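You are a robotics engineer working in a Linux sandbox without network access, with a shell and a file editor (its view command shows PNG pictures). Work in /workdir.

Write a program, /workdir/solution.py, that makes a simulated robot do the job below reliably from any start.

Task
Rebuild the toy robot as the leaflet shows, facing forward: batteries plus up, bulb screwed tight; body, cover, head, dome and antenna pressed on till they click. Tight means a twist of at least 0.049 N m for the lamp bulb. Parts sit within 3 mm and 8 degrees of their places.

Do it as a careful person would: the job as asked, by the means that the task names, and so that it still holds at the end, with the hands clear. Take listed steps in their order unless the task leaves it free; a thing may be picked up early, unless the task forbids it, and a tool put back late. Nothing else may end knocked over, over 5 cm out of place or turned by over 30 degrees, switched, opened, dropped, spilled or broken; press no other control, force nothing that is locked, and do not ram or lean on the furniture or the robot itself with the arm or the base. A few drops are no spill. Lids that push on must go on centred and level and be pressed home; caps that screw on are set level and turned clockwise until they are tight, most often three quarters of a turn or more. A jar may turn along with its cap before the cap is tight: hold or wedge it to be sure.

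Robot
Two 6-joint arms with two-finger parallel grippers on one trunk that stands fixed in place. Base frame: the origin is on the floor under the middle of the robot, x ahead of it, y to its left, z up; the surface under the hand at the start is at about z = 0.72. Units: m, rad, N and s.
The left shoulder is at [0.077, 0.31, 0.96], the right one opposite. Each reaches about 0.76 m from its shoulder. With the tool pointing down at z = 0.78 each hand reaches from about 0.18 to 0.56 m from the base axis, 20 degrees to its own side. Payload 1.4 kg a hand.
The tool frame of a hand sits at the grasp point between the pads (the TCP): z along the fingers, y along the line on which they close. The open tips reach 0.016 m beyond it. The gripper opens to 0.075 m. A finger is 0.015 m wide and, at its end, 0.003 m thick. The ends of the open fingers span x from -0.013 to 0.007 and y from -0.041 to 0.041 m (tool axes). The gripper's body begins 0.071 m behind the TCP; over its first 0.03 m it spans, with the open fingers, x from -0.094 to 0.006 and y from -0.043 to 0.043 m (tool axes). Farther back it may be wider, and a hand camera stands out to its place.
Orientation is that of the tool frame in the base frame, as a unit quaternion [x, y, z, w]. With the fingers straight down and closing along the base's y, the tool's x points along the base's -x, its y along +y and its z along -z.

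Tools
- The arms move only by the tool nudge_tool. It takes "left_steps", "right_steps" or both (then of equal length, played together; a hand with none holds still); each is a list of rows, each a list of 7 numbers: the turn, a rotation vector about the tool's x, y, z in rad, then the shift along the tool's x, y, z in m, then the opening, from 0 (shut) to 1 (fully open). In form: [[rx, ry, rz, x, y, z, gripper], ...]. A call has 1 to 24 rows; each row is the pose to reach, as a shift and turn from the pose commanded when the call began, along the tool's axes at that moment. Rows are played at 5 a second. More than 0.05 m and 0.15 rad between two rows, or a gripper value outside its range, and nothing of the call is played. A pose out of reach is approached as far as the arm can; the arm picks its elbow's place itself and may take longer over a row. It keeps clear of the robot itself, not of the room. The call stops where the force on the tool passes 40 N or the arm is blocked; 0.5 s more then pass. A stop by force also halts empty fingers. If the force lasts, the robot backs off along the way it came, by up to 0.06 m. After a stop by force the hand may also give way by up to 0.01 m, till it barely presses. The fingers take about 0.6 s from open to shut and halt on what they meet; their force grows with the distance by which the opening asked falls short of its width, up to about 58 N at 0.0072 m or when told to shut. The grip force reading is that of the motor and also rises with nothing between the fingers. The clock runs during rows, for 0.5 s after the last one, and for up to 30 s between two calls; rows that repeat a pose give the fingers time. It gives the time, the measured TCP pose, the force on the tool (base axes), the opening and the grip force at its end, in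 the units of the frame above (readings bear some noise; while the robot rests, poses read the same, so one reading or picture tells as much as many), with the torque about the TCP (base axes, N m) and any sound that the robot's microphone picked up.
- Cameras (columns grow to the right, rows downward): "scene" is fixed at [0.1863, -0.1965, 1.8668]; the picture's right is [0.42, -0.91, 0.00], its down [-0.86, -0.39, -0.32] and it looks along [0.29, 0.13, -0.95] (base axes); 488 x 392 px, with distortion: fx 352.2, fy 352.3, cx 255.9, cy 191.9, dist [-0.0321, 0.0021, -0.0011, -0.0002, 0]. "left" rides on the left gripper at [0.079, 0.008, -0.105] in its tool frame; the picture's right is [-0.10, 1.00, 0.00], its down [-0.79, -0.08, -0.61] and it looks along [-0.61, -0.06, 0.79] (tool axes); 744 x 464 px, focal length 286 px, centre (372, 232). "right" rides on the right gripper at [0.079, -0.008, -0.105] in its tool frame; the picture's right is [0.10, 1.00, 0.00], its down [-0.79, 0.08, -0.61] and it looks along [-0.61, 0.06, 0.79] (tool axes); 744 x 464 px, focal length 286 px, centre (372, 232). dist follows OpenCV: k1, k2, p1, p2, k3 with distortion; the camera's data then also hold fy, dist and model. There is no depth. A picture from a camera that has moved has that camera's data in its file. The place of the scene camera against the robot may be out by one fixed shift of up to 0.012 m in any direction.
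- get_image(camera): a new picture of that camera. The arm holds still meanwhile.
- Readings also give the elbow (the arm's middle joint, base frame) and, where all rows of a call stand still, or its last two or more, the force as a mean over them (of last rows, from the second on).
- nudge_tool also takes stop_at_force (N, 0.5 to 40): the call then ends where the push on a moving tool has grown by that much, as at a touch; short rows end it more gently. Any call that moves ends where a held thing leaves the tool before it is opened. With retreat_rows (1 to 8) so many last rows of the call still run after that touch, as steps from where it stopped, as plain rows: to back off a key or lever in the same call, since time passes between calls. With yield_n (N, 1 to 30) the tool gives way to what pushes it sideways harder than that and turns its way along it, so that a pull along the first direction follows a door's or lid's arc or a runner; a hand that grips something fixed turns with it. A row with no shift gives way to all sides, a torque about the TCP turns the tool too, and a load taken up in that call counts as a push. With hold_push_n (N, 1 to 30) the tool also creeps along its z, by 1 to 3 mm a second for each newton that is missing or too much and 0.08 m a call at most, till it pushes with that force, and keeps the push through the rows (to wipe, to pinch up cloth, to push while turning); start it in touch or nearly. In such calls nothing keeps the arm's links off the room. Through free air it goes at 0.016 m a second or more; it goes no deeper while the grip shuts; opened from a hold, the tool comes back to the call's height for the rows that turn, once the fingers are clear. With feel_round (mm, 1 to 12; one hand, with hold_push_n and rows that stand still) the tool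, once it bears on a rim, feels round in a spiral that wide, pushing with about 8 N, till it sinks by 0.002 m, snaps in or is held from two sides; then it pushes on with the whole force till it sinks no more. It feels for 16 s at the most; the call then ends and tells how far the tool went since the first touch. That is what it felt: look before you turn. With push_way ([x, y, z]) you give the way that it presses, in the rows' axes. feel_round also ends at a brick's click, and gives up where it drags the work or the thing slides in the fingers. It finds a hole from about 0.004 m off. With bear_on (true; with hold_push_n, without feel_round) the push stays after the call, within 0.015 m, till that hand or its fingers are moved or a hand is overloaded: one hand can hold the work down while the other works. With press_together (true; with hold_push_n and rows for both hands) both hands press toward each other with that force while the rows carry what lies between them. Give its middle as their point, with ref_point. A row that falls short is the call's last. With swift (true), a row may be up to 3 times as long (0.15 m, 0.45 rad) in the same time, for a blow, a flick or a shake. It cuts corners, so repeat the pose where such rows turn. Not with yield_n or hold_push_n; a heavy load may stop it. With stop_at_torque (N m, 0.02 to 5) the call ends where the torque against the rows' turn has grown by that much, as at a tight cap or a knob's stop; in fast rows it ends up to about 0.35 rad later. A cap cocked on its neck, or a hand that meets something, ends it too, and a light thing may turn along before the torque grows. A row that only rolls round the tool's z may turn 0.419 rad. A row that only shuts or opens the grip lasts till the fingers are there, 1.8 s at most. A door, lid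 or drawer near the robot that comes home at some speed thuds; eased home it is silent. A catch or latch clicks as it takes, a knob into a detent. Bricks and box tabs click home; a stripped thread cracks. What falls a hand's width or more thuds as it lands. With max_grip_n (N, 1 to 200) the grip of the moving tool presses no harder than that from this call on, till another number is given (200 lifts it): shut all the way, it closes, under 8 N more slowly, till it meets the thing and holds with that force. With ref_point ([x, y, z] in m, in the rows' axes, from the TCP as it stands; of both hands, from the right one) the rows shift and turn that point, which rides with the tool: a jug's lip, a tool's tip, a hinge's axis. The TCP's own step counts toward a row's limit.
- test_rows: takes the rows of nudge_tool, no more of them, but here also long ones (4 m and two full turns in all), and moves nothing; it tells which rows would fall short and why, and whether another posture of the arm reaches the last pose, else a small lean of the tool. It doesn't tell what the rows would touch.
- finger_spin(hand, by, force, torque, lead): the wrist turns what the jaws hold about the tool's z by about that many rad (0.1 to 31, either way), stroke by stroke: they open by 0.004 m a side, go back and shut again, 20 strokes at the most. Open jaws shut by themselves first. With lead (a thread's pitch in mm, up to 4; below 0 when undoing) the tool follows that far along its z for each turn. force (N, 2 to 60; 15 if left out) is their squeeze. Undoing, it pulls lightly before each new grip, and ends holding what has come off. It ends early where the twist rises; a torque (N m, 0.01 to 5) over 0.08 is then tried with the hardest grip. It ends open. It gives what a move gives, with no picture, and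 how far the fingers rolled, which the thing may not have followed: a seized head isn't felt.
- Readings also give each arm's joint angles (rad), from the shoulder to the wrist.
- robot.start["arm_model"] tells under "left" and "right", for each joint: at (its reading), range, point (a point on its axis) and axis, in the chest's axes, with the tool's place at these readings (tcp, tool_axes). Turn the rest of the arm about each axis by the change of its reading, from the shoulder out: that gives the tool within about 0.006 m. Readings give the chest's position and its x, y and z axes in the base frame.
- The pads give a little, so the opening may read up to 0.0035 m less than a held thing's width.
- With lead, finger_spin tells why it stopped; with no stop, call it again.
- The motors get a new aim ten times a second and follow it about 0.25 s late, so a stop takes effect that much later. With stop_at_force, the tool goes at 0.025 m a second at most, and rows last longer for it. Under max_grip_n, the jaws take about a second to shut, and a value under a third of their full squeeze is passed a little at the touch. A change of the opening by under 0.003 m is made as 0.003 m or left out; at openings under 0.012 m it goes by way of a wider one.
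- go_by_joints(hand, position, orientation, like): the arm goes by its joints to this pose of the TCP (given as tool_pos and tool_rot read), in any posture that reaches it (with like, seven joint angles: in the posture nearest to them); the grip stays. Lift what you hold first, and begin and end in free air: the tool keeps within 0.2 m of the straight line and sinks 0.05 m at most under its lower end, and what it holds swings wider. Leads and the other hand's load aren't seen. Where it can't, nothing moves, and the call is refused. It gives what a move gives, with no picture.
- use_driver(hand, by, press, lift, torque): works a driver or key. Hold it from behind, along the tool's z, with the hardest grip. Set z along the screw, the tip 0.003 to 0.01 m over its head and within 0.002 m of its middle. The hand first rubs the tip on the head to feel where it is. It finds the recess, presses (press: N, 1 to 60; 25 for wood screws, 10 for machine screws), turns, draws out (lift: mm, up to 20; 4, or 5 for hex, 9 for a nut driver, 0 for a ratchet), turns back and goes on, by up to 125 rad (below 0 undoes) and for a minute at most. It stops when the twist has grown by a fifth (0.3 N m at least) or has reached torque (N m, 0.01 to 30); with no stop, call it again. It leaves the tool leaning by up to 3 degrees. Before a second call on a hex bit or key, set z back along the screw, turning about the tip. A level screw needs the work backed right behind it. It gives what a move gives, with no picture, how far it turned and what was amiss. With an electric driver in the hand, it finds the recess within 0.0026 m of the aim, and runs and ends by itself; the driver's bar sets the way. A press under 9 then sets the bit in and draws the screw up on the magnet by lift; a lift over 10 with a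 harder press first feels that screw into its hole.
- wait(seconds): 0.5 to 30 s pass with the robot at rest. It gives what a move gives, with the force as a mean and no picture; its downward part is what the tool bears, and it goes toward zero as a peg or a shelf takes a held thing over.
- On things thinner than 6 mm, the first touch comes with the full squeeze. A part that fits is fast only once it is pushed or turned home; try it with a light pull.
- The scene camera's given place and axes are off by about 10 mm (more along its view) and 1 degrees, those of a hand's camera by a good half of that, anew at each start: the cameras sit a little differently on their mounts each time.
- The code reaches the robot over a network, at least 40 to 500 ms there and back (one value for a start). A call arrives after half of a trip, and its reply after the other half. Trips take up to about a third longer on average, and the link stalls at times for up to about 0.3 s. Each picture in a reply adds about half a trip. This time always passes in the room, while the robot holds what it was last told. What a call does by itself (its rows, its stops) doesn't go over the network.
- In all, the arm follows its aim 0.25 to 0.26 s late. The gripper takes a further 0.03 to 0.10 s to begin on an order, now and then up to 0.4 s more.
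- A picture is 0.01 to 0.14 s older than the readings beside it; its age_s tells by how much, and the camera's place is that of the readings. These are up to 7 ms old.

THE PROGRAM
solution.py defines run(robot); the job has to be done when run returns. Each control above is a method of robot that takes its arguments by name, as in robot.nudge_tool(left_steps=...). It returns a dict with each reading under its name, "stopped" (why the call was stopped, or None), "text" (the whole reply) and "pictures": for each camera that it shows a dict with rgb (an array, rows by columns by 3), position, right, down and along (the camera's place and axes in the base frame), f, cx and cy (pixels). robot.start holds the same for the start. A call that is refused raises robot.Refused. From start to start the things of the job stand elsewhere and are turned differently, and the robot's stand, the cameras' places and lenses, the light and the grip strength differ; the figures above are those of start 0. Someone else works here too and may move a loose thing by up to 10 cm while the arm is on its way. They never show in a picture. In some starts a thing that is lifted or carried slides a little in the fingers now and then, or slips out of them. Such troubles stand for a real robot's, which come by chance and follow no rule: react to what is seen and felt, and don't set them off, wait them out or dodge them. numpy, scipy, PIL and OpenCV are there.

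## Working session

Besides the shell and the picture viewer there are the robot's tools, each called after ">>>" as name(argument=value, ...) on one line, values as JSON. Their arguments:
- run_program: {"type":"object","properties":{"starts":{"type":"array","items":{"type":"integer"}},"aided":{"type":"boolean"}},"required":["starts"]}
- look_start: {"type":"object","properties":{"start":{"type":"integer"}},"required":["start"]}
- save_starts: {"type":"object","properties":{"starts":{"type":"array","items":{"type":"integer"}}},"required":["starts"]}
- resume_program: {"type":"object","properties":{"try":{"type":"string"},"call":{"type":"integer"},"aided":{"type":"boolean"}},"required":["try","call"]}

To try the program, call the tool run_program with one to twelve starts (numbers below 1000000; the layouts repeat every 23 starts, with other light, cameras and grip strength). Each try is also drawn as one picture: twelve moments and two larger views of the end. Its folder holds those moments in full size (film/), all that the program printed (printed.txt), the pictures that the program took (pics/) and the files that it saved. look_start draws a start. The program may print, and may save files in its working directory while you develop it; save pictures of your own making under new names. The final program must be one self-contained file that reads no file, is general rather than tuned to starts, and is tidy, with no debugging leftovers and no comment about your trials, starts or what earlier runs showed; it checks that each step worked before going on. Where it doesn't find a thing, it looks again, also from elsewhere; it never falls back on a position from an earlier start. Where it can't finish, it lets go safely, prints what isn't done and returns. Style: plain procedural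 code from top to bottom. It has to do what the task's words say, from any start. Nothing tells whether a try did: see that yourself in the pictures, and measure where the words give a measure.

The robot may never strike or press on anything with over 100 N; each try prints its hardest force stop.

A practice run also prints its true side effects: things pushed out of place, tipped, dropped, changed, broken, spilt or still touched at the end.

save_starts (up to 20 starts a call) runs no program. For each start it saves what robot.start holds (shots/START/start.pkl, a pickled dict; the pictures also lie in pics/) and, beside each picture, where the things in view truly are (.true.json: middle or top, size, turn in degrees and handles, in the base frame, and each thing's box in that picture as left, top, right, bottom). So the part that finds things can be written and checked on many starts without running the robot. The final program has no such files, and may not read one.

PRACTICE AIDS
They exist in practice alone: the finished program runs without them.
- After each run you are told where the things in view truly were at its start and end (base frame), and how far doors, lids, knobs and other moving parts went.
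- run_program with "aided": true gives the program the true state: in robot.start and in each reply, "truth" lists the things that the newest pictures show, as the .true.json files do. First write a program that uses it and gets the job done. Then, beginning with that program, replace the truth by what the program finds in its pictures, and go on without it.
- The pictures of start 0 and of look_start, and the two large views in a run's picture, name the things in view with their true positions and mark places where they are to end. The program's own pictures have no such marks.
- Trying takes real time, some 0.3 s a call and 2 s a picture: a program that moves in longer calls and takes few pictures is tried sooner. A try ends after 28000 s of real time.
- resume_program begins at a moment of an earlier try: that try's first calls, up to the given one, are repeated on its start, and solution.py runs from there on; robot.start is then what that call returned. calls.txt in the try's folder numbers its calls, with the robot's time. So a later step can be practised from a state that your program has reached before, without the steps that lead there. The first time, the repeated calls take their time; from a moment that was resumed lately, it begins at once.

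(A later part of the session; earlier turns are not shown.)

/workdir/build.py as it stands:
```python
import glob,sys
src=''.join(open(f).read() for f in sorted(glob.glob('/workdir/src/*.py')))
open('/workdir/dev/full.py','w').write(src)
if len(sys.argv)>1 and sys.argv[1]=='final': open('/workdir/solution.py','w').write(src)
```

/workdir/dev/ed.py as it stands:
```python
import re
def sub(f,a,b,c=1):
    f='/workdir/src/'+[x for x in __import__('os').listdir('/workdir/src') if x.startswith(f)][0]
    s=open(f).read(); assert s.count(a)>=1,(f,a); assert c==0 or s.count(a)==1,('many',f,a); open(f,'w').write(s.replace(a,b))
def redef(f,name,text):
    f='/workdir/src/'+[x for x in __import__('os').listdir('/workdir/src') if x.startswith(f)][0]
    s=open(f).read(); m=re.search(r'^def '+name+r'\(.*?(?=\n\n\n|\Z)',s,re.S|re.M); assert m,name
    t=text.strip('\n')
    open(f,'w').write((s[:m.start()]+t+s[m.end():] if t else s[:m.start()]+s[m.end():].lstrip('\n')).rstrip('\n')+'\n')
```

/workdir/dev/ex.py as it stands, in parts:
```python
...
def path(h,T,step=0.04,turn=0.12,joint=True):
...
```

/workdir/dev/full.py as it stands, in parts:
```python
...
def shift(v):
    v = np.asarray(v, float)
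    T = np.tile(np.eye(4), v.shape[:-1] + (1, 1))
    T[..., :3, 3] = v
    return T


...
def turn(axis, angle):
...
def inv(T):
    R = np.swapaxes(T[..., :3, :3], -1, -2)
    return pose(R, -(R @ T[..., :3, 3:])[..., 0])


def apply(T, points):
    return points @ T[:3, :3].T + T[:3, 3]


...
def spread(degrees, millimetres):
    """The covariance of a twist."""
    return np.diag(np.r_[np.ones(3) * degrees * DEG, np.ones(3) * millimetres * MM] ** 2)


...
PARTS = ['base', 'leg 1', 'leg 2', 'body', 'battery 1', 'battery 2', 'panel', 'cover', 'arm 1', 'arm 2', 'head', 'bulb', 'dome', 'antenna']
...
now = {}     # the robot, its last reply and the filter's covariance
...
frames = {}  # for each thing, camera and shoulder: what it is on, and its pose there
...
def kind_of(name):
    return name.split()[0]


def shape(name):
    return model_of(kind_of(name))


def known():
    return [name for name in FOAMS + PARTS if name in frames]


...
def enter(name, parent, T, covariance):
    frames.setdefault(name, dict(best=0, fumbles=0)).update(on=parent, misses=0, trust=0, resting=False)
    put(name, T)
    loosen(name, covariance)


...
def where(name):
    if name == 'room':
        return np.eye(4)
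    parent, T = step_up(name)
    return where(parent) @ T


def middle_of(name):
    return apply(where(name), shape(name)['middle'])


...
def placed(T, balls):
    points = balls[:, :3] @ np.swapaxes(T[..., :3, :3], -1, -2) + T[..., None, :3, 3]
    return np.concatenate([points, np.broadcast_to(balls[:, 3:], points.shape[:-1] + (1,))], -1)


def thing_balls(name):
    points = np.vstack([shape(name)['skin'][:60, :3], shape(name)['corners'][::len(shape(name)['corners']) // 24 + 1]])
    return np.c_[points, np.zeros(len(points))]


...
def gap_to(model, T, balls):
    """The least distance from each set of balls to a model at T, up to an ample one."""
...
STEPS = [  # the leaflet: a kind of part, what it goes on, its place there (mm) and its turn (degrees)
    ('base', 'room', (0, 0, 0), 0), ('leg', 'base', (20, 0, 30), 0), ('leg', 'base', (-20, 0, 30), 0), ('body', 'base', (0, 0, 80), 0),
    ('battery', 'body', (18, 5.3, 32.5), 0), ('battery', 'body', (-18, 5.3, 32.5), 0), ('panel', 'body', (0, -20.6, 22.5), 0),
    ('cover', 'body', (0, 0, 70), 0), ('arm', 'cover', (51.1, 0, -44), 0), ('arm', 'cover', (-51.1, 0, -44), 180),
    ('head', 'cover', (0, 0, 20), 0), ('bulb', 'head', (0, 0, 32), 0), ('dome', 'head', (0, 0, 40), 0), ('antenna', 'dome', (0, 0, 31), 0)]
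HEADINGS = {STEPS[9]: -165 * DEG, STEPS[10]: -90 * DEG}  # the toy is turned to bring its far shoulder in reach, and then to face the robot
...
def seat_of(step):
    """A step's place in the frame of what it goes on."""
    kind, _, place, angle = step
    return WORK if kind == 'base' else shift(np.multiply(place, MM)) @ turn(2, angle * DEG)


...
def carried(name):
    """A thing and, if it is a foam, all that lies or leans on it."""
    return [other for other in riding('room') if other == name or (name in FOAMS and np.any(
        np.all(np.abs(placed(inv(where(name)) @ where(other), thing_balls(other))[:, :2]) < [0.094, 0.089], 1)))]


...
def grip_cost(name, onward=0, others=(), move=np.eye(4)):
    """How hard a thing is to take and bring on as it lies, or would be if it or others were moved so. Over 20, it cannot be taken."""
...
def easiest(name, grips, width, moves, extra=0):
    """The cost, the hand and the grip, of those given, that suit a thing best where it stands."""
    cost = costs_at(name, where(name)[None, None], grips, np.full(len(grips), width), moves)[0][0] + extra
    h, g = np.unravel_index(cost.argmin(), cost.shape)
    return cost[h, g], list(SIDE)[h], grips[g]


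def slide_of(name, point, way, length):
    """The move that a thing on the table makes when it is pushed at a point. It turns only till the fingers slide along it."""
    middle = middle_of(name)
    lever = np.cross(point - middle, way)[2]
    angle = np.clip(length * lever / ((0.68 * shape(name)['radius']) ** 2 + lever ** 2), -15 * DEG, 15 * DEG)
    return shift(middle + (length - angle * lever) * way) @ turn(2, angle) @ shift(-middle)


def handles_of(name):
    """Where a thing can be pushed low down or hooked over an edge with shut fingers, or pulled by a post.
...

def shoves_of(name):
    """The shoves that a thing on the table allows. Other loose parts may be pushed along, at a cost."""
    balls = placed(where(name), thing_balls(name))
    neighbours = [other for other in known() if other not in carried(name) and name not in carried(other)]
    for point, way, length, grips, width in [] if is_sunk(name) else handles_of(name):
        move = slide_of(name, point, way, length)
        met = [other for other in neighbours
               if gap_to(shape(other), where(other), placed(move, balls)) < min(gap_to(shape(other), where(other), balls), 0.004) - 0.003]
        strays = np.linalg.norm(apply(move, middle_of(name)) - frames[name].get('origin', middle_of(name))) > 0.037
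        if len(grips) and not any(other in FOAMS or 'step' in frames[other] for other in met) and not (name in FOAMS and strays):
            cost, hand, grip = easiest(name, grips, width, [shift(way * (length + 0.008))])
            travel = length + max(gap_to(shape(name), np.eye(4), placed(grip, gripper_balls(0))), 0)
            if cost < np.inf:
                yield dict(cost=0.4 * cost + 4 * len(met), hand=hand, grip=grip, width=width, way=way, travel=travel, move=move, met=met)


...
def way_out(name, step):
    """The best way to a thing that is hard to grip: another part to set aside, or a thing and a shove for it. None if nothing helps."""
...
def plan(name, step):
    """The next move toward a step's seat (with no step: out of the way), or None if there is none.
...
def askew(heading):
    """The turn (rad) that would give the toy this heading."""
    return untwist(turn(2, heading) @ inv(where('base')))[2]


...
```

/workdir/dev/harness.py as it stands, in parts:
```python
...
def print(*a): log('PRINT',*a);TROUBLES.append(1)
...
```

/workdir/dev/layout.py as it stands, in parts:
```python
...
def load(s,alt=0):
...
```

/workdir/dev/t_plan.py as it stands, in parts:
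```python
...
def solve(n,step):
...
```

View /workdir/tmp/m.png

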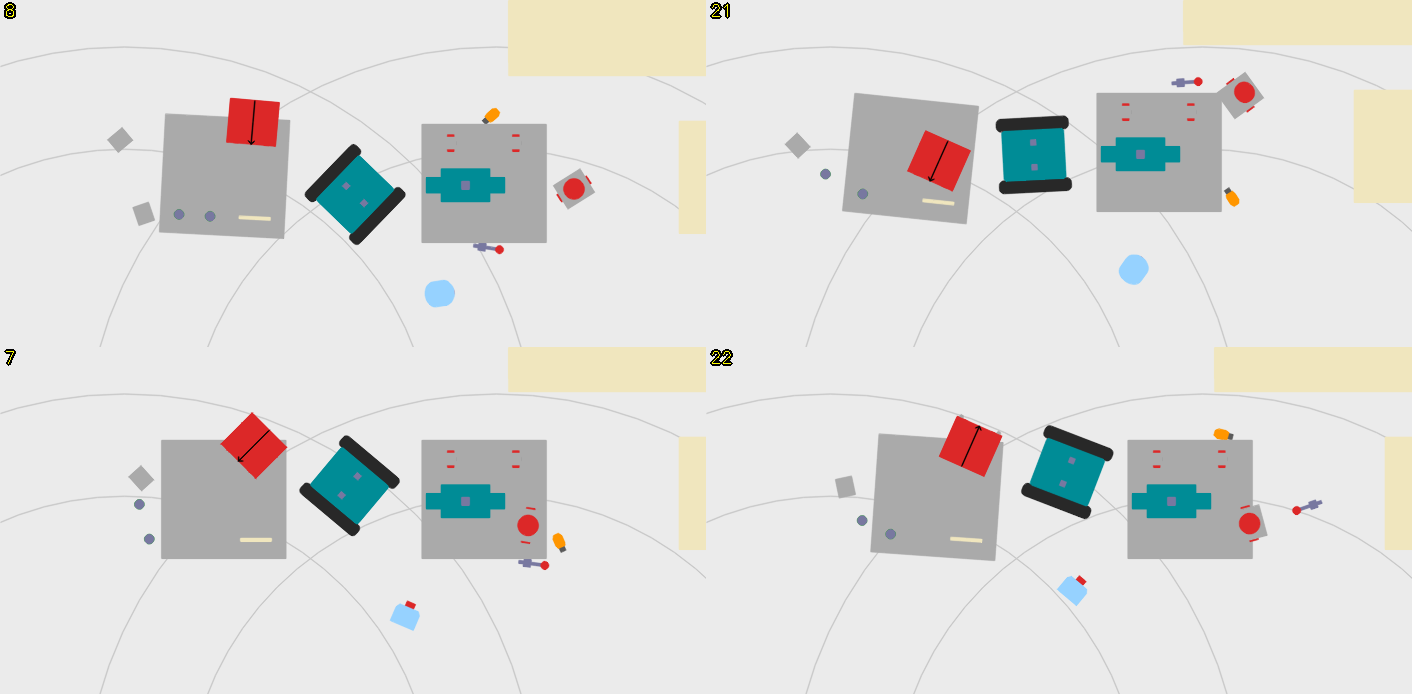

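```bash
cd /workdir; export OMP_NUM_THREADS=1 OPENBLAS_NUM_THREADS=1
cat > dev/t_l8.py <<'E'
import sys,os
__name__='x'
exec(open('/workdir/dev/t_plan.py').read())
s=int(sys.argv[1]);load(s);D=shift([float(os.environ.get('DX',0)),0,0]);[frames[n].update(pose=D@where(n)) for n in known()];now['shop']=D@now['shop']
done=set()
for step in STEPS:
    if step in HEADINGS:
        m=shift(middle_of('base'));M=m@turn(2,askew(HEADINGS[step]))@inv(m)
        for x in done: frames[x]['pose']=M@where(x)
    names=sorted([n for n in known() if kind_of(n)==step[0] and n not in done],key=lambda n:middle_of(n)[0])
    if not names: n=[p for p in PARTS if kind_of(p)==step[0] and p not in frames][0];enter(n,'room',np.eye(4),spread(1,1))
    else:
        n=names[0]
        if step[0]=='bulb': print('bulb',solve(n,step), middle_of('rack'),middle_of('antenna'))
        if step[0]=='antenna':
            print('rack',middle_of('rack').round(3),frames['rack'].get('origin'),'antenna',middle_of(n).round(3),'carried',carried('rack'), grip_cost(n))
            for point,way,length,grips,width in handles_of('rack'):
                move=slide_of('rack',point,way,length)
                c=easiest('rack',grips,width,[shift(way*(length+.008))])[0] if len(grips) else None
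                print(point.round(3),way.round(2),length,len(grips),width,c,'stray',round(np.linalg.norm(apply(move,middle_of('rack'))-frames['rack'].get('origin',middle_of('rack'))),3),'cost after',round(float(grip_cost(n,0,['rack'],move)),1))
            for sh in shoves_of(n): print('own',sh['way'].round(2),sh['cost'],sh['met'])
            print(solve(n,step))
    done.add(n);frames[n]['step']=step;frames[n]['pose']=where(step[1])@seat_of(step)
E
python dev/t_l8.py 8 > tmp/l8.txt 2>&1 & DX=0.019 python dev/t_l8.py 21 > tmp/l21.txt 2>&1; wait; cat tmp/l8.txt tmp/l21.txt; cat src/b_shapes.py | sed -n 1,90p
```

```text
bulb PULL rack [-1. -0.] c0.0 9.1 r29:30>0 r15:8>83 [ 0.47 -0.28  0.76] [ 0.4  -0.29  0.73]
rack [ 0.47 -0.28  0.76] [ 0.51 -0.28  0.76] antenna [ 0.4  -0.29  0.73] carried ['rack', 'antenna'] 51.34283842732653
[ 0.38 -0.3   0.73] [ 1.  -0.1  0. ] 0.022 113 -0.007 inf stray 0.012 cost after 49.7
[ 0.38 -0.27  0.73] [ 1.  -0.1  0. ] 0.022 114 -0.007 inf stray 0.01 cost after 49.3
[ 0.38 -0.24  0.73] [ 1.  -0.1  0. ] 0.022 114 -0.007 0.044696003 stray 0.012 cost after 49.7
[ 0.49 -0.38  0.73] [0.1 1.  0. ] 0.022 113 -0.007 0.044696003 stray 0.036 cost after 51.3
[ 0.46 -0.38  0.73] [0.1 1.  0. ] 0.022 113 -0.007 0.044696003 stray 0.037 cost after 51.3
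[ 0.43 -0.38  0.73] [0.1 1.  0. ] 0.022 113 -0.007 0.044696003 stray 0.036 cost after 51.3
[ 0.57 -0.26  0.73] [-1.   0.1  0. ] 0.022 88 -0.007 0.4389403 stray 0.052 cost after 51.3
[ 0.57 -0.29  0.73] [-1.   0.1  0. ] 0.022 91 -0.007 0.7961074 stray 0.054 cost after 51.3
[ 0.56 -0.32  0.73] [-1.   0.1  0. ] 0.022 91 -0.007 inf stray 0.052 cost after 51.3
[ 0.46 -0.18  0.73] [-0.1 -1.   0. ] 0.022 101 -0.007 0.044696003 stray 0.04 cost after 51.3
[ 0.48 -0.18  0.73] [-0.1 -1.   0. ] 0.022 103 -0.007 0.044696003 stray 0.041 cost after 51.3
[ 0.51 -0.18  0.73] [-0.1 -1.   0. ] 0.022 97 -0.007 0.044696003 stray 0.04 cost after 51.3
[ 0.55 -0.21  0.79] [-0.64  0.77 -0.  ] 0.035 197 0.022 0.016666668 stray 0.045 cost after 51.3
[ 0.55 -0.21  0.79] [-1. -0. -0.] 0.035 197 0.022 0.016666668 stray 0.056 cost after 51.3
[ 0.55 -0.21  0.79] [-0.64 -0.77 -0.  ] 0.035 197 0.022 0.016666668 stray 0.06 cost after 51.3
[ 0.54 -0.32  0.79] [-0.64  0.77 -0.  ] 0.035 197 0.022 0.016666668 stray 0.059 cost after 51.3
[ 0.54 -0.32  0.79] [-1. -0. -0.] 0.035 197 0.022 0.016666668 stray 0.063 cost after 51.3
[ 0.54 -0.32  0.79] [-0.64 -0.77 -0.  ] 0.035 197 0.022 0.016666668 stray 0.05 cost after 51.3
AWK NONE
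bulb 8.9 r29:0>0 r15:8>83 [ 0.57 -0.23  0.76] [ 0.69 -0.28  0.73]
rack [ 0.57 -0.23  0.76] None antenna [ 0.69 -0.28  0.73] carried ['rack'] 64.0421022944422
[ 0.48 -0.26  0.73] [1. 0. 0.] 0.022 113 -0.007 0.044696003 stray 0.02 cost after 51.3
[ 0.48 -0.23  0.73] [1. 0. 0.] 0.022 113 -0.007 0.044696003 stray 0.022 cost after 51.3
[ 0.48 -0.2   0.73] [1. 0. 0.] 0.022 113 -0.007 0.044696003 stray 0.02 cost after 47.8
[ 0.6  -0.33  0.73] [0. 1. 0.] 0.022 113 -0.007 0.24181007 stray 0.02 cost after 70.3
[ 0.57 -0.33  0.73] [0. 1. 0.] 0.022 112 -0.007 0.073939055 stray 0.022 cost after 67.1
[ 0.55 -0.33  0.73] [0. 1. 0.] 0.022 111 -0.007 0.044696003 stray 0.02 cost after 63.4
[ 0.67 -0.2   0.73] [-1.  0.  0.] 0.022 90 -0.007 inf stray 0.02 cost after 41.8
[ 0.67 -0.23  0.73] [-1.  0.  0.] 0.022 89 -0.007 inf stray 0.022 cost after 38.9
[ 0.67 -0.26  0.73] [-1.  0.  0.] 0.022 91 -0.007 inf stray 0.02 cost after 38.4
[ 0.55 -0.13  0.73] [ 0. -1.  0.] 0.022 102 -0.007 0.044696003 stray 0.02 cost after 66.1
[ 0.57 -0.13  0.73] [ 0. -1.  0.] 0.022 101 -0.007 0.14012894 stray 0.022 cost after 60.9
[ 0.6  -0.13  0.73] [ 0. -1.  0.] 0.022 96 -0.007 0.14012894 stray 0.02 cost after 55.9
[ 0.64 -0.15  0.79] [-0.64  0.77 -0.  ] 0.035 197 0.022 0.26666668 stray 0.018 cost after 56.3
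[ 0.64 -0.15  0.79] [-1. -0. -0.] 0.035 197 0.022 0.26666668 stray 0.022 cost after 41.8
[ 0.64 -0.15  0.79] [-0.64 -0.77 -0.  ] 0.035 197 0.022 0.26666668 stray 0.035 cost after 43.9
[ 0.64 -0.26  0.79] [-0.64  0.77 -0.  ] 0.035 197 0.022 0.26666668 stray 0.032 cost after 42.7
[ 0.64 -0.26  0.79] [-1. -0. -0.] 0.035 197 0.022 0.26666668 stray 0.032 cost after 49.9
[ 0.64 -0.26  0.79] [-0.64 -0.77 -0.  ] 0.035 197 0.022 0.26666668 stray 0.023 cost after 38.1
own [-0.07  1.    0.  ] 0.48492995 []
own [-0.07  1.    0.  ] 0.4417509 []
PULL rack [-1. -0.] c0.1 PULL rack [-0.6  0.8] c0.1 11.8 r48:37>8 l12:45>45


# ---------------------------------------------------------------- Shapes, made of convex pieces (sizes in mm)

COLOURS = ['any', 'grey', 'dark', 'red', 'teal', 'orange', 'yellow', 'green', 'cream', 'steel', 'glass', 'stripe']
BOTH = (-1, 1)


def solid(points, colour, **more):
    return dict(points=np.array(points, float) * MM, colour=colour, **more)


def block(x, y, z, colour, rounded=0.0, bevel=None, **more):
    """A box given by its spans, with rounded edges, or with a bevel (width, height) at its top or, below 0, its foot."""
    low, high = np.sort([x, y, z], 1).T.astype(float)
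    signs = np.array(list(itertools.product(BOTH, repeat=3)))
    points = (low + high) / 2 + signs * ((high - low) / 2 - rounded)
    if rounded:
        ways = unit(np.array([w for w in itertools.product((0, 1, 2.5), repeat=3) if max(w) == 2.5]))
        points = (points[:, None] + rounded * signs[:, None] * ways).reshape(-1, 3)
    if bevel:
        end = signs[:, 2] * bevel[1] > 0
        points = np.vstack([points[~end], points[end] - [0, 0, bevel[1]], points[end] - signs[end] * [bevel[0], bevel[0], 0]])
    return solid(points, colour, smooth=rounded > 0, **more)


def lathe(profile, colour, at=(0, 0, 0), axis=2, **more):
    """A turned piece from pairs of radius and height."""
    n = 32 if max(r for r, _ in profile) > 10 else 20
    a = np.arange(n) * 2 * np.pi / n
    ring = np.c_[np.cos(a), np.sin(a)] * (1 + 3.3 / n ** 2)
    points = np.vstack([np.c_[r * ring, np.full(n, h)] for r, h in profile])
    return solid(np.roll(points, axis + 1, 1) + at, colour, round=axis == 2, **more)


def rod(radius, low, high, colour, **more):
    return lathe([(radius, low), (radius, high)], colour, **more)


def mark(axis, side, at, size, colour):
    """Paint, or the mouth of a hole, on a face: a rectangle (two sizes) or a disc (a radius)."""
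    a = np.arange(20) * np.pi / 10
    flat = np.array([(-1, -1), (1, -1), (1, 1), (-1, 1)]) * size / 2 if np.ndim(size) else size * np.c_[np.cos(a), np.sin(a)]
    return dict(ring=(np.insert(flat, axis, 0, 1) + at) * MM, normal=np.eye(3)[axis] * side, colour=colour)


def part_pieces():
    """The pieces of each kind of thing. The origin is under its middle, and its front is toward -y."""
    base = [block((-39.7, 39.7), (-49.5, 49.5), (6.2, 30.2), 'teal', 3.3)]
    leg = [block((-13, 13), (-15, 15), (0, 50), 'grey')]
    body = [block((-39, 39), (-18, 26.2), (0, 70), 'red'), block((-39, 39), (-26.4, -18), (0, 22.4), 'red'),
            mark(1, 1, (0, 26.2, 42), (30, 20), 'any') | dict(faint=True), mark(1, -1, (0, -26.9, 10.8), (72.3, 8.5), 'yellow')]
    cover = [block((-38.9, 38.9), (-26.2, 26.2), (0, 20), 'teal'), block((-6, 6), (-6, 6), (20, 30), 'steel', bevel=(1.4, 2.4))]
    cover += [mark(1, -1, (x, -26.8, 8.5), 3.7, 'yellow') for x in (-14.1, 0, 14.1)]
    head = [block((-25.1, 25.1), (-22, 22), (0, 40), 'grey'), rod(16.2, 40, 43, 'red', hollow=True), mark(2, 1, (0, 0, 43), 12.6, 'grey'),
            mark(2, 1, (0, 0, 40), (8.6, 8.6), 'any'), mark(2, -1, (0, 0, 0), (12.5, 12.5), 'any'), mark(1, -1, (0, -22, 11.1), (24.6, 7.9), 'any')]
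    panel = [block((-24.8, 24.8), (-2, 2), (0, 60.5), 'cream', bevel=(1.2, -1.6)), mark(1, -1, (0, -2, 17.9), (36.1, 6.1), 'any')]
    for s in BOTH:
        base += [block((s * 39.8, s * 59.7), (-57.8, 57.8), (0, 26.9), 'dark', 7), block((s * 16, s * 24), (-4, 4), (30.2, 94), 'steel', bevel=(1.3, 2.1)),
                 mark(1, -1, (s * 24, -50.5, 17.8), 6.3, 'yellow')] + [mark(0, s, (s * 60, y, 13.6), 9, 'steel') for y in (-40, -13.3, 13.3, 40)]
        leg += [mark(2, s, (0, 0, 25 + s * 25), (8.5, 8.5), 'any')]
        for z in (17, 25, 33):
            leg += [mark(1, s, (0, s * 15, z), (26, 2.7), 'stripe')] + [mark(0, s, (s * 13, y, z), (7, 2.7), 'stripe') for y in (-11.5, 11.5)]
        body += [block((s * 25.4, s * 39), (-26.4, -18), (22.4, 70), 'red'), block((s * 21.1, s * 25.4), (-26.4, -23.2), (22.4, 70), 'red'),
                 block((s * 30.1, s * 35.6), (-18.5, 18.5), (70, 75), 'grey', bevel=(1.2, 2)),
                 mark(2, 1, (s * 18, 5.3, 70), (15.3, 15.3), 'any'), mark(2, -1, (s * 20, 0, 0), (8.5, 8.5), 'any')]
        cover += [block((s * 38.9, s * 63), (-12, 12), (2.9, 20), 'teal'), mark(2, 1, (s * 51.1, 0, 20), (8.4, 8.4), 'any')]
        head += [rod(6.6, s * 25.1, s * 28, 'red', at=(0, 0, 21.7), axis=0), mark(1, -1, (s * 9.3, -22, 26.5), 6.4, 'yellow')]
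        panel += [mark(1, -1, (s * 9.1, -2, 34.3), 6.9, 'grey')] + [mark(1, -1, (s * x, -2, 8.85), 3.1, 'any') for x in (4.55, 13.65)]
    arm = [block((-9, 31), (-9, 9), (64, 76), 'grey', 3.4), rod(7.5, 19, 64, 'grey', at=(22.3, 0, 0)), block((17.2, 27), (-13, 13), (0, 17.5), 'red'),
           block((-4, 4), (-4, 4), (48, 64), 'grey', bevel=(1, -1.4))]
    arm += [rod(7.8, z, z + 2.7, 'stripe', at=(22.3, 0, 0), hollow=True) for z in (29.1, 36.3, 43.6)]
    ball = np.linspace(0.2, np.pi - 0.2, 9)
    foam = block((-100, 100), (-95, 95), (0, 16), 'grey')
    return dict(
        base=base, leg=leg, body=body, cover=cover, head=head, panel=panel, arm=arm,
        battery=[rod(7.1, 0, 34.4, 'green'), rod(7.1, 34.4, 47.8, 'steel'), rod(2.6, 47.8, 49, 'steel')],
        bulb=[rod(3.9, 0, 7.6, 'any'), lathe([(5.7, 7.6), (7.3, 12.1), (7.3, 23.8), (4, 29)], 'orange')],
        dome=[lathe([(19.8, 0), (19.8, 24.4), (15.8, 30)], 'glass', smooth=True), rod(6.8, 30, 39, 'red')]
        + [mark(2, -1, (0, 0, 0), radius, 'glass') for radius in (16.7, 19.7)],
        antenna=[rod(2.1, 0, 8, 'steel'), rod(5.8, 8, 19, 'steel'), rod(1.8, 19, 37, 'steel'), lathe(list(zip(6 * np.sin(ball), 42 - 6 * np.cos(ball))), 'red')],
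        tray=[foam] + [mark(2, 1, (x, -65, 16), (16, 16), 'any') for x in (-70, -20)],
        rack=[foam] + [block((x - 11, x + 11), (54, 76), (16, 85), 'grey') for x in (-75, 30)],
        shop=[block((40, 470), (174, 300), (0, 40), 'any'), block((40, 470), (195, 330), (40, 260), 'any'), block((315, 480), (-80, 100), (0, 55), 'any')])


# Cuts through a finger from its tip back: z, then x, inner y and outer y on the camera's side and on the far side.
FINGER = np.array([(15, 5.8, 0.1, 3, -7.1, 0.1, 3), (-9.5, 5, 1.75, 7.45, -29, 0.9, 5.45), (-51, 5.3, 4.3, 24.5, -58, 2.2, 18.5),
                   (-70, 6, 4.3, 25, -94, 2.2, 20)])
```

```bash
cd /workdir; ls runs | tail -60 | tr '\n' ' '; cat dev/lg.sh; W=170 bash dev/lg.sh 026_start77 11 13 | grep -v -E "bring|glide|follow|dip|press" | cut -c1-170 | tail -70
```

```text
022_start17 022_start2 022_start20 022_start21 022_start3 022_start4 022_start5 022_start6 022_start9 023_start30 023_start36 023_start37 023_start38 023_start41 023_start42 023_start45 023_start47 023_start54 023_start56 023_start58 023_start62 024_start40 024_start46 024_start48 024_start49 024_start51 024_start52 024_start59 024_start60 024_start66 024_start67 024_start68 024_start81 026_start112 026_start69 026_start76 026_start77 026_start83 026_start84 026_start85 026_start86 026_start87 026_start89 026_start90 026_start92 027_start89 028_start89 029_start89 030_start200 030_start201 030_start202 030_start203 030_start204 030_start205 030_start206 030_start207 030_start208 030_start209 030_start210 030_start211 # usage: lg.sh RUN FROMSTEP TOSTEP [extra grep -v patterns]
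d=$(ls -d /workdir/runs/*$1 | tail -1)
sed -n "/STEP $2 /,/STEP $(($3+1)) /p" $d/log.txt | grep -v -e ' look:' -e 'glide:' -e 'aim_camera' -e 'every row is in' -e 'lead_in $' -e ' inspect [a-z]' -e 'take_hold [a-z]' -e 'put_in[ :]' -e 'let_go [a-z]' -e 'put_down[ :]' ${4:+-e "$4"} ${5:+-e "$5"} | sed -e 's/ [0-9]*s\] */] /' -e 's/look_at_toy: //' | cut -c1-${W:-150}
[1054] make_way 
[1054] way_out: None
[1054] make_way: False
[1054] PRINT Trouble: the antenna cannot be gripped as it lies.
[1054] recover 
[1054] locate 
[1057] inspect: antenna True doubt 1.2 rivals 0 est [400, -293, 726] y-9 t91 true [384, -286, 726] y178 t91
[1057] locate: antenna
[1057] plan: None
[1057] make_way 
[1057] way_out: None
[1057] make_way: False
[1057] PRINT Trouble: the antenna cannot be gripped as it lies.
[1057] recover 
[1057] locate 
[1060] inspect: antenna True doubt 1.2 rivals 0 est [401, -293, 726] y-9 t91 true [384, -286, 726] y178 t91
[1060] locate: antenna
[1060] plan: None
[1060] make_way 
[1060] way_out: None
[1060] make_way: False
[1060] PRINT Trouble: the antenna cannot be gripped as it lies.
[1060] recover 
[1060] locate 
[1063] inspect: antenna True doubt 1.2 rivals 0 est [401, -293, 726] y-9 t91 true [384, -286, 726] y178 t91
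[1063] locate: antenna
[1063] plan: None
[1063] make_way 
[1063] way_out: None
[1063] make_way: False
[1063] PRINT Trouble: the antenna cannot be gripped as it lies.
[1063] recover 
[1063] locate 
[1066] inspect: antenna True doubt 1.2 rivals 0 est [401, -293, 726] y-9 t91 true [384, -286, 726] y178 t91
[1066] locate: antenna
[1066] plan: None
[1066] make_way 
[1066] way_out: None
[1066] make_way: False
[1066] PRINT Trouble: the antenna cannot be gripped as it lies.
[1066] recover 
[1066] locate 
[1069] inspect: antenna True doubt 1.2 rivals 0 est [401, -293, 726] y-9 t91 true [384, -286, 726] y178 t91
[1069] locate: antenna
[1069] plan: None
[1069] make_way 
[1069] way_out: None
[1069] make_way: False
[1069] PRINT Trouble: the antenna cannot be gripped as it lies.
[1069] recover 
[1069] locate 
[1072] inspect: antenna True doubt 1.2 rivals 0 est [401, -293, 726] y-9 t91 true [384, -286, 726] y178 t91
[1072] locate: antenna
[1072] plan: None
[1072] make_way 
[1072] way_out: None
[1072] make_way: False
[1072] PRINT Trouble: the antenna cannot be gripped as it lies.
[1072] recover 
[1072] locate 
[1075] inspect: antenna True doubt 1.2 rivals 0 est [401, -293, 726] y-9 t91 true [384, -286, 726] y178 t91
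[1075] locate: antenna
[1075] plan: None
[1075] make_way 
[1075] way_out: None
[1075] make_way: False
[1075] PRINT Trouble: the antenna cannot be gripped as it lies.
[1075] recover 
[1075] stand_clear 
[1079] PRINT Not done: antenna.
```

```bash
cd /workdir; grep -n -E "STEP|shove|way_out|rack|PRINT" runs/026_start77/log.txt | cut -c1-200 | sed -n 1,200p | grep -v "way_out: None" | grep -v "way_out $" | tail -45; ls runs/026_start77 | head -30; cat dev/st.py
```

```text
892:[753 1344s]   look: r rack=0.90 tray=0.70 bulb=0.51
896:[756 1349s]   look: r rack=0.82 tray=0.82 bulb=0.64 dome=0.44
899:[759 1353s]   look: r rack=0.91 tray=0.68 bulb=0.58
904:[759 1353s]  way_out: bulb -> rack right w22 way [-0.64  0.77 -0.  ] travel 35 cost 0.0
905:[759 1353s]  shove rack est [504, -287, 762] y-91 t0 true [505, -280, 762] y-90 t0
907:[763 1372s]   look: r rack=0.91 bulb=0.58
914:[777 1396s]   look: r rack=0.90 tray=0.85 bulb=0.58
915:[777 1396s]   inspect rack
918:[780 1400s]    look: r rack=0.90 tray=0.89 base=0.83 leg 2=0.64 body=0.84 cover=0.70 arm 1=0.66 head=0.82 bulb=0.58
919:[780 1400s]   inspect: rack True doubt 1.3 rivals 0 est [484, -262, 763] y-91 t0 true [485, -255, 762] y-90 t0
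920:[780 1400s]  shove: est [484, -262, 763] y-91 t0 true [485, -255, 762] y-90 t0
929:[786 1408s]   look: r rack=0.75 tray=0.79 bulb=0.62 dome=0.80
947:[800 1443s] PRINT Trouble: the bulb sits another way in the jaws.
959:[812 1478s]  look: r rack=0.86 bulb=0.79
965:[815 1482s]   look: r rack=0.90 bulb=0.80
1074:[959 1783s] ======== STEP 12 ('dome', 'head', (0, 0, 40), 0)
1079:[962 1789s]   look: r rack=0.87 tray=0.78 base=0.90 leg 2=0.64 dome=0.78
1102:[979 1826s]  look: r rack=0.87 dome=0.81
1108:[982 1831s]   look: r rack=0.92 tray=0.83 dome=0.90
1172:[1039 1928s] ======== STEP 13 ('antenna', 'dome', (0, 0, 31), 0)
1177:[1042 1934s]   look: r rack=0.92 tray=0.80 base=0.80
1184:[1042 1934s] PRINT Trouble: the antenna cannot be gripped as it lies.
1190:[1045 1950s]   look: r rack=0.92 tray=0.80 base=0.79
1197:[1045 1950s] PRINT Trouble: the antenna cannot be gripped as it lies.
1203:[1048 1966s]   look: r rack=0.91 tray=0.80 base=0.81
1210:[1048 1966s] PRINT Trouble: the antenna cannot be gripped as it lies.
1216:[1051 1981s]   look: r rack=0.91 tray=0.80 base=0.80
1223:[1051 1981s] PRINT Trouble: the antenna cannot be gripped as it lies.
1229:[1054 1996s]   look: r rack=0.92 tray=0.79 base=0.81
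1236:[1054 1996s] PRINT Trouble: the antenna cannot be gripped as it lies.
1242:[1057 2012s]   look: r rack=0.92 tray=0.80 base=0.80
1249:[1057 2012s] PRINT Trouble: the antenna cannot be gripped as it lies.
1255:[1060 2027s]   look: r rack=0.91 tray=0.79 base=0.80
1262:[1060 2027s] PRINT Trouble: the antenna cannot be gripped as it lies.
1268:[1063 2043s]   look: r rack=0.91 tray=0.80 base=0.81
1275:[1063 2043s] PRINT Trouble: the antenna cannot be gripped as it lies.
1281:[1066 2057s]   look: r rack=0.92 tray=0.79 base=0.79
1288:[1066 2057s] PRINT Trouble: the antenna cannot be gripped as it lies.
1294:[1069 2074s]   look: r rack=0.91 tray=0.79 base=0.80
1301:[1069 2074s] PRINT Trouble: the antenna cannot be gripped as it lies.
1307:[1072 2089s]   look: r rack=0.91 tray=0.80 base=0.80
1314:[1072 2089s] PRINT Trouble: the antenna cannot be gripped as it lies.
1320:[1075 2104s]   look: r rack=0.92 tray=0.80 base=0.80
1327:[1075 2104s] PRINT Trouble: the antenna cannot be gripped as it lies.
1332:[1079 2124s] PRINT Not done: antenna.
calls.txt
film
film.png
log.txt
pics
printed.txt
rec.pkl
solution.py
state_0.pkl
state_1.pkl
state_10.pkl
state_11.pkl
state_12.pkl
state_13.pkl
state_14.pkl
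state_2.pkl
state_3.pkl
state_4.pkl
state_5.pkl
state_6.pkl
state_7.pkl
state_8.pkl
state_9.pkl
exec(compile(open('/workdir/dev/full.py').read(),'/workdir/dev/full.py','exec'));exec(open('/workdir/dev/tools.py').read())
import glob
def lean(T): return np.degrees(np.arccos(np.clip(-T[...,2,2],-1,1)))
def load(run,k):
    d=sorted(glob.glob(f'/workdir/runs/*{run}'))[-1]
    c,n,a,f,e=pickle.load(open(f'{d}/state_{k}.pkl','rb'));now.clear();now.update(n,robot=None,reply={});arms.clear();arms.update(a);frames.clear();frames.update(f);errors.update(e);now['failed']=[];now['clicked']=False;[a.setdefault('trail',[]) for a in arms.values()]
def gaps(balls,skip=()):
    out={n:round(float(np.min(gap_to(shape(n),where(n),balls)))*1e3,1) for n in known() if n not in skip}
    if 'shop' in now: out['shop']=round(float(np.min(gap_to(shape('shop'),now['shop'],balls)))*1e3,1)
    out['table']=round(float((balls[...,2]-balls[...,3]).min()-TABLE)*1e3,1)
    return {k:v for k,v in out.items() if v<29}
def load_at(run,k,call,held=None):
    """state at the start of step k, with arms and things as they were at the last picture before call"""
    load(run,k);d=sorted(glob.glob(f'/workdir/runs/*{run}'))[-1];REC,SNAP=pickle.load(open(d+'/rec.pkl','rb'))
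    r=[r for r in REC if r[0]==call+1][0];c=max(k for k in SNAP if k<=call);W=SNAP[c][2]
    for h in SIDE: arms[h].update(aim=r[4][h][0],q=r[4][h][1],width=SNAP[c][3][h],opening=SNAP[c][3][h])
    for n in FOAMS+PARTS:
        if n in W:
            if n not in frames: enter(n,'room',W[n],spread(1,1))
            if held and n==held[0]: frames[n].update(on=held[1],pose=inv(W[held[1]])@W[n],width=arms[held[1]]['width'])
            else: frames[n]['pose']=inv(where(frames[n]['on']))@W[n]
def why(h,q):
    b=np.concatenate([placed(tool_at(h,q),hand_balls(h)),arm_balls(h,q)],-2);x,z=b[:,0]-b[:,3],b[:,2]-b[:,3]
    return np.round(tool_at(h,q)[:3,3],3),gaps(b,riding(h)),'all %.1f'%(gap_to_room(b,riding(h))*1e3),'arm %.1f'%(gap_to_arm(OTHER[h],arms[OTHER[h]]['q'],b)*1e3)
def picture(run,call):
    d=sorted(glob.glob(f'/workdir/runs/*{run}'))[-1];REC,SNAP=pickle.load(open(d+'/rec.pkl','rb'))
    calls=[r[0] for r in REC if r[1]=='get_image'];files=sorted(glob.glob(d+'/pics/*.png'),key=lambda f:int(os.path.basename(f).split('_')[0]))[-len(calls):]
    rgb=np.ascontiguousarray(cv2.imread(files[calls.index(call)])[:,:,::-1]);h,v=SNAP[call][:2];g=wood_balance(rgb)
    return make_view(dict(rgb=rgb,f=v['f'],cx=v['centre'][0]+.5,cy=v['centre'][1]+.5),arms[h]['gain'] if g is None else g),h,rgb
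```

```bash
cd /workdir; export OMP_NUM_THREADS=1 OPENBLAS_NUM_THREADS=1
cat > dev/t_77.py <<'E'
exec(open('/workdir/dev/st.py').read())
load('026_start77',14);n='antenna';step=STEPS[13]
print('rack',(middle_of('rack')*1e3).round(),frames['rack'].get('origin'),'antenna',(middle_of(n)*1e3).round(),where(n)[:3,2].round(2),'carried',carried('rack'), grip_cost(n), gap_to(shape('rack'),where('rack'),placed(where(n),thing_balls(n))))
for point,way,length,grips,width in handles_of('rack'):
    move=slide_of('rack',point,way,length)
    c=easiest('rack',grips,width,[shift(way*(length+.008))])[0] if len(grips) else None
    print((point*1e3).round(),way.round(2),length,len(grips),width,c,'stray',round(np.linalg.norm(apply(move,middle_of('rack'))-frames['rack'].get('origin',middle_of('rack'))),3),'cost after',round(float(grip_cost(n,0,['rack'],move)),1))
for sh in shoves_of(n): print('own',sh['way'].round(2),sh['cost'],sh['met'])
w=way_out(n,step);print(w and (w[0],w[1] and (w[1]['way'],w[1]['cost'])))
print(plan(n,step))
frames[n]['awkward']=True
p=plan(n,step);print(p and p['cost'])
w=way_out(n,step);print(w and (w[0],w[1] and (w[1]['way'],w[1]['cost'])))
E
python dev/t_77.py
```

```text
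rack [ 485. -262.  762.] [ 0.5  -0.29  0.76] antenna [ 401. -293.  726.] [-0.16 -0.99 -0.02] carried ['rack', 'antenna'] 50.38676809563425 -0.00788920060881626
[ 389. -291.  727.] [ 1.   -0.02  0.  ] 0.022 113 -0.007 1.5732073 stray 0.025 cost after 3.9
[ 390. -261.  727.] [ 1.   -0.02  0.  ] 0.022 113 -0.007 0.16328989 stray 0.025 cost after 3.8
[ 390. -231.  727.] [ 1.   -0.02  0.  ] 0.022 114 -0.007 0.044696003 stray 0.025 cost after 38.3
[ 512. -363.  727.] [0.02 1.   0.  ] 0.022 114 -0.007 0.044696003 stray 0.049 cost after 50.5
[ 483. -362.  727.] [0.02 1.   0.  ] 0.022 112 -0.007 0.044696003 stray 0.051 cost after 50.5
[ 455. -362.  727.] [0.02 1.   0.  ] 0.022 112 -0.007 0.044696003 stray 0.049 cost after 50.5
[ 580. -234.  727.] [-1.    0.02  0.  ] 0.022 92 -0.007 0.4389403 stray 0.047 cost after 50.6
[ 580. -264.  727.] [-1.    0.02  0.  ] 0.022 88 -0.007 inf stray 0.048 cost after 50.6
[ 579. -294.  727.] [-1.    0.02  0.  ] 0.022 95 -0.007 inf stray 0.046 cost after 50.5
[ 458. -162.  727.] [-0.02 -1.    0.  ] 0.022 102 -0.007 0.044696003 stray 0.02 cost after 50.3
[ 486. -162.  727.] [-0.02 -1.    0.  ] 0.022 102 -0.007 0.044696003 stray 0.019 cost after 50.3
[ 515. -163.  727.] [-0.02 -1.    0.  ] 0.022 95 -0.007 0.044696003 stray 0.02 cost after 50.3
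[ 551. -188.  790.] [-0.64  0.77 -0.  ] 0.035 197 0.022 0.016391462 stray 0.049 cost after 50.4
[ 551. -188.  790.] [-1. -0. -0.] 0.035 197 0.022 0.016391462 stray 0.048 cost after 50.6
[ 551. -188.  790.] [-0.64 -0.77 -0.  ] 0.035 197 0.022 0.016391462 stray 0.041 cost after 50.7
[ 549. -293.  790.] [-0.64  0.77 -0.  ] 0.035 197 0.022 0.016391462 stray 0.063 cost after 50.5
[ 549. -293.  790.] [-1. -0. -0.] 0.035 197 0.022 0.016391462 stray 0.057 cost after 50.6
[ 549. -293.  790.] [-0.64 -0.77 -0.  ] 0.035 197 0.022 0.016391462 stray 0.035 cost after 50.6
('rack', (array([-0.64, -0.77, -0.  ]), np.float32(0.006556585)))
None
None
('rack', (array([-0.64, -0.77, -0.  ]), np.float32(0.006556585)))
```

```bash
cd /workdir; export OMP_NUM_THREADS=1 OPENBLAS_NUM_THREADS=1
python - <<'E'
import sys;sys.path.insert(0,'/workdir/dev')
from ed import *
sub('h','''def shoves_of(name):
    """The shoves that a thing on the table allows. Other loose parts may be pushed along, at a cost."""
    balls = placed(where(name), thing_balls(name))
    neighbours''','''def gap_between(name, T, other):
    """The gap between a thing at T and another where it is."""
    return min(gap_to(shape(other), where(other), placed(T, thing_balls(name))), gap_to(shape(name), T, placed(where(other), thing_balls(other))))


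def shoves_of(name):
    """The shoves that a thing on the table allows. Other loose parts may be pushed along, at a cost."""
    neighbours''')
sub('h','''        met = [other for other in neighbours
               if gap_to(shape(other), where(other), placed(move, balls)) < min(gap_to(shape(other), where(other), balls), 0.004) - 0.003]
''','''        met = [other for other in neighbours
               if gap_between(name, move @ where(name), other) < min(gap_between(name, where(name), other), 0.004) - 0.003]
''')
E
python build.py
(for s in 1 2 3 4; do ONLY=antenna,bulb ERR=1 SEED=$s python dev/t_plan.py 8; done > tmp/a.txt 2>&1 &  for s in 1 2 3 4; do ONLY=antenna,bulb ERR=1 SEED=$s python dev/t_plan.py 21; done > tmp/b.txt 2>&1; wait); cat tmp/a.txt tmp/b.txt
```

```text
8 [ 1. 11.] [1. 1.] cpu74 bulb PULL rack [-1. -0.] c4.0 9.1 r29:30>0 r15:8>83 | ante PUSH rack [ 1.  -0.1] c0.0 4.6 r12:45>45 {'rack': 7}
8 [-10.  -5.] [ 3. -1.] cpu78 bulb PULL rack [-1. -0.] c4.0 9.1 r29:30>0 r15:8>83 | ante PUSH rack [ 1.  -0.1] c0.0 4.6 r12:45>45 {'rack': 14}
8 [-18.  -6.] [-1. -1.] cpu69 bulb PULL rack [-1. -0.] c4.0 9.1 r29:30>0 l15:0>90 | ante PUSH rack [ 1.  -0.1] c0.0 4.6 r12:45>45 {'rack': 19}
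8 [19.  0.] [-0.  4.] cpu116 bulb PULL rack [-0.6 -0.8] c4.0 PUSH rack [0.1 1. ] c0.0 PULL rack [-0.6  0.8] c4.0 PUSH rack [-0. -1.] c0.0 9.1 r29:30>0 r15:8>83 | ante PUSH rack [1. 0.] c0.0 4.6 r12:45>45 {'rack': 14}
21 [ 1. 11.] [1. 1.] cpu67 bulb 8.9 r29:0>0 r15:8>83 | ante PULL rack [-1. -0.] c0.1 12.1 r48:30>0 r12:45>45 {'rack': 21}
21 [-10.  -5.] [ 3. -1.] cpu66 bulb 8.9 r29:0>0 r15:8>83 | ante PULL rack [-1. -0.] c0.1 11.6 r48:30>0 r12:45>45 {'rack': 23}
21 [-18.  -6.] [-1. -1.] cpu66 bulb 8.9 r29:0>0 r15:8>83 | ante PULL rack [-1. -0.] c0.1 11.6 r48:30>0 r12:45>45 {'rack': 25}
21 [19.  0.] [-0.  4.] cpu72 bulb 8.9 r29:0>0 r15:8>83 | ante PULL rack [-0.6 -0.8] c0.1 AWK NONE {'rack': 20}
```

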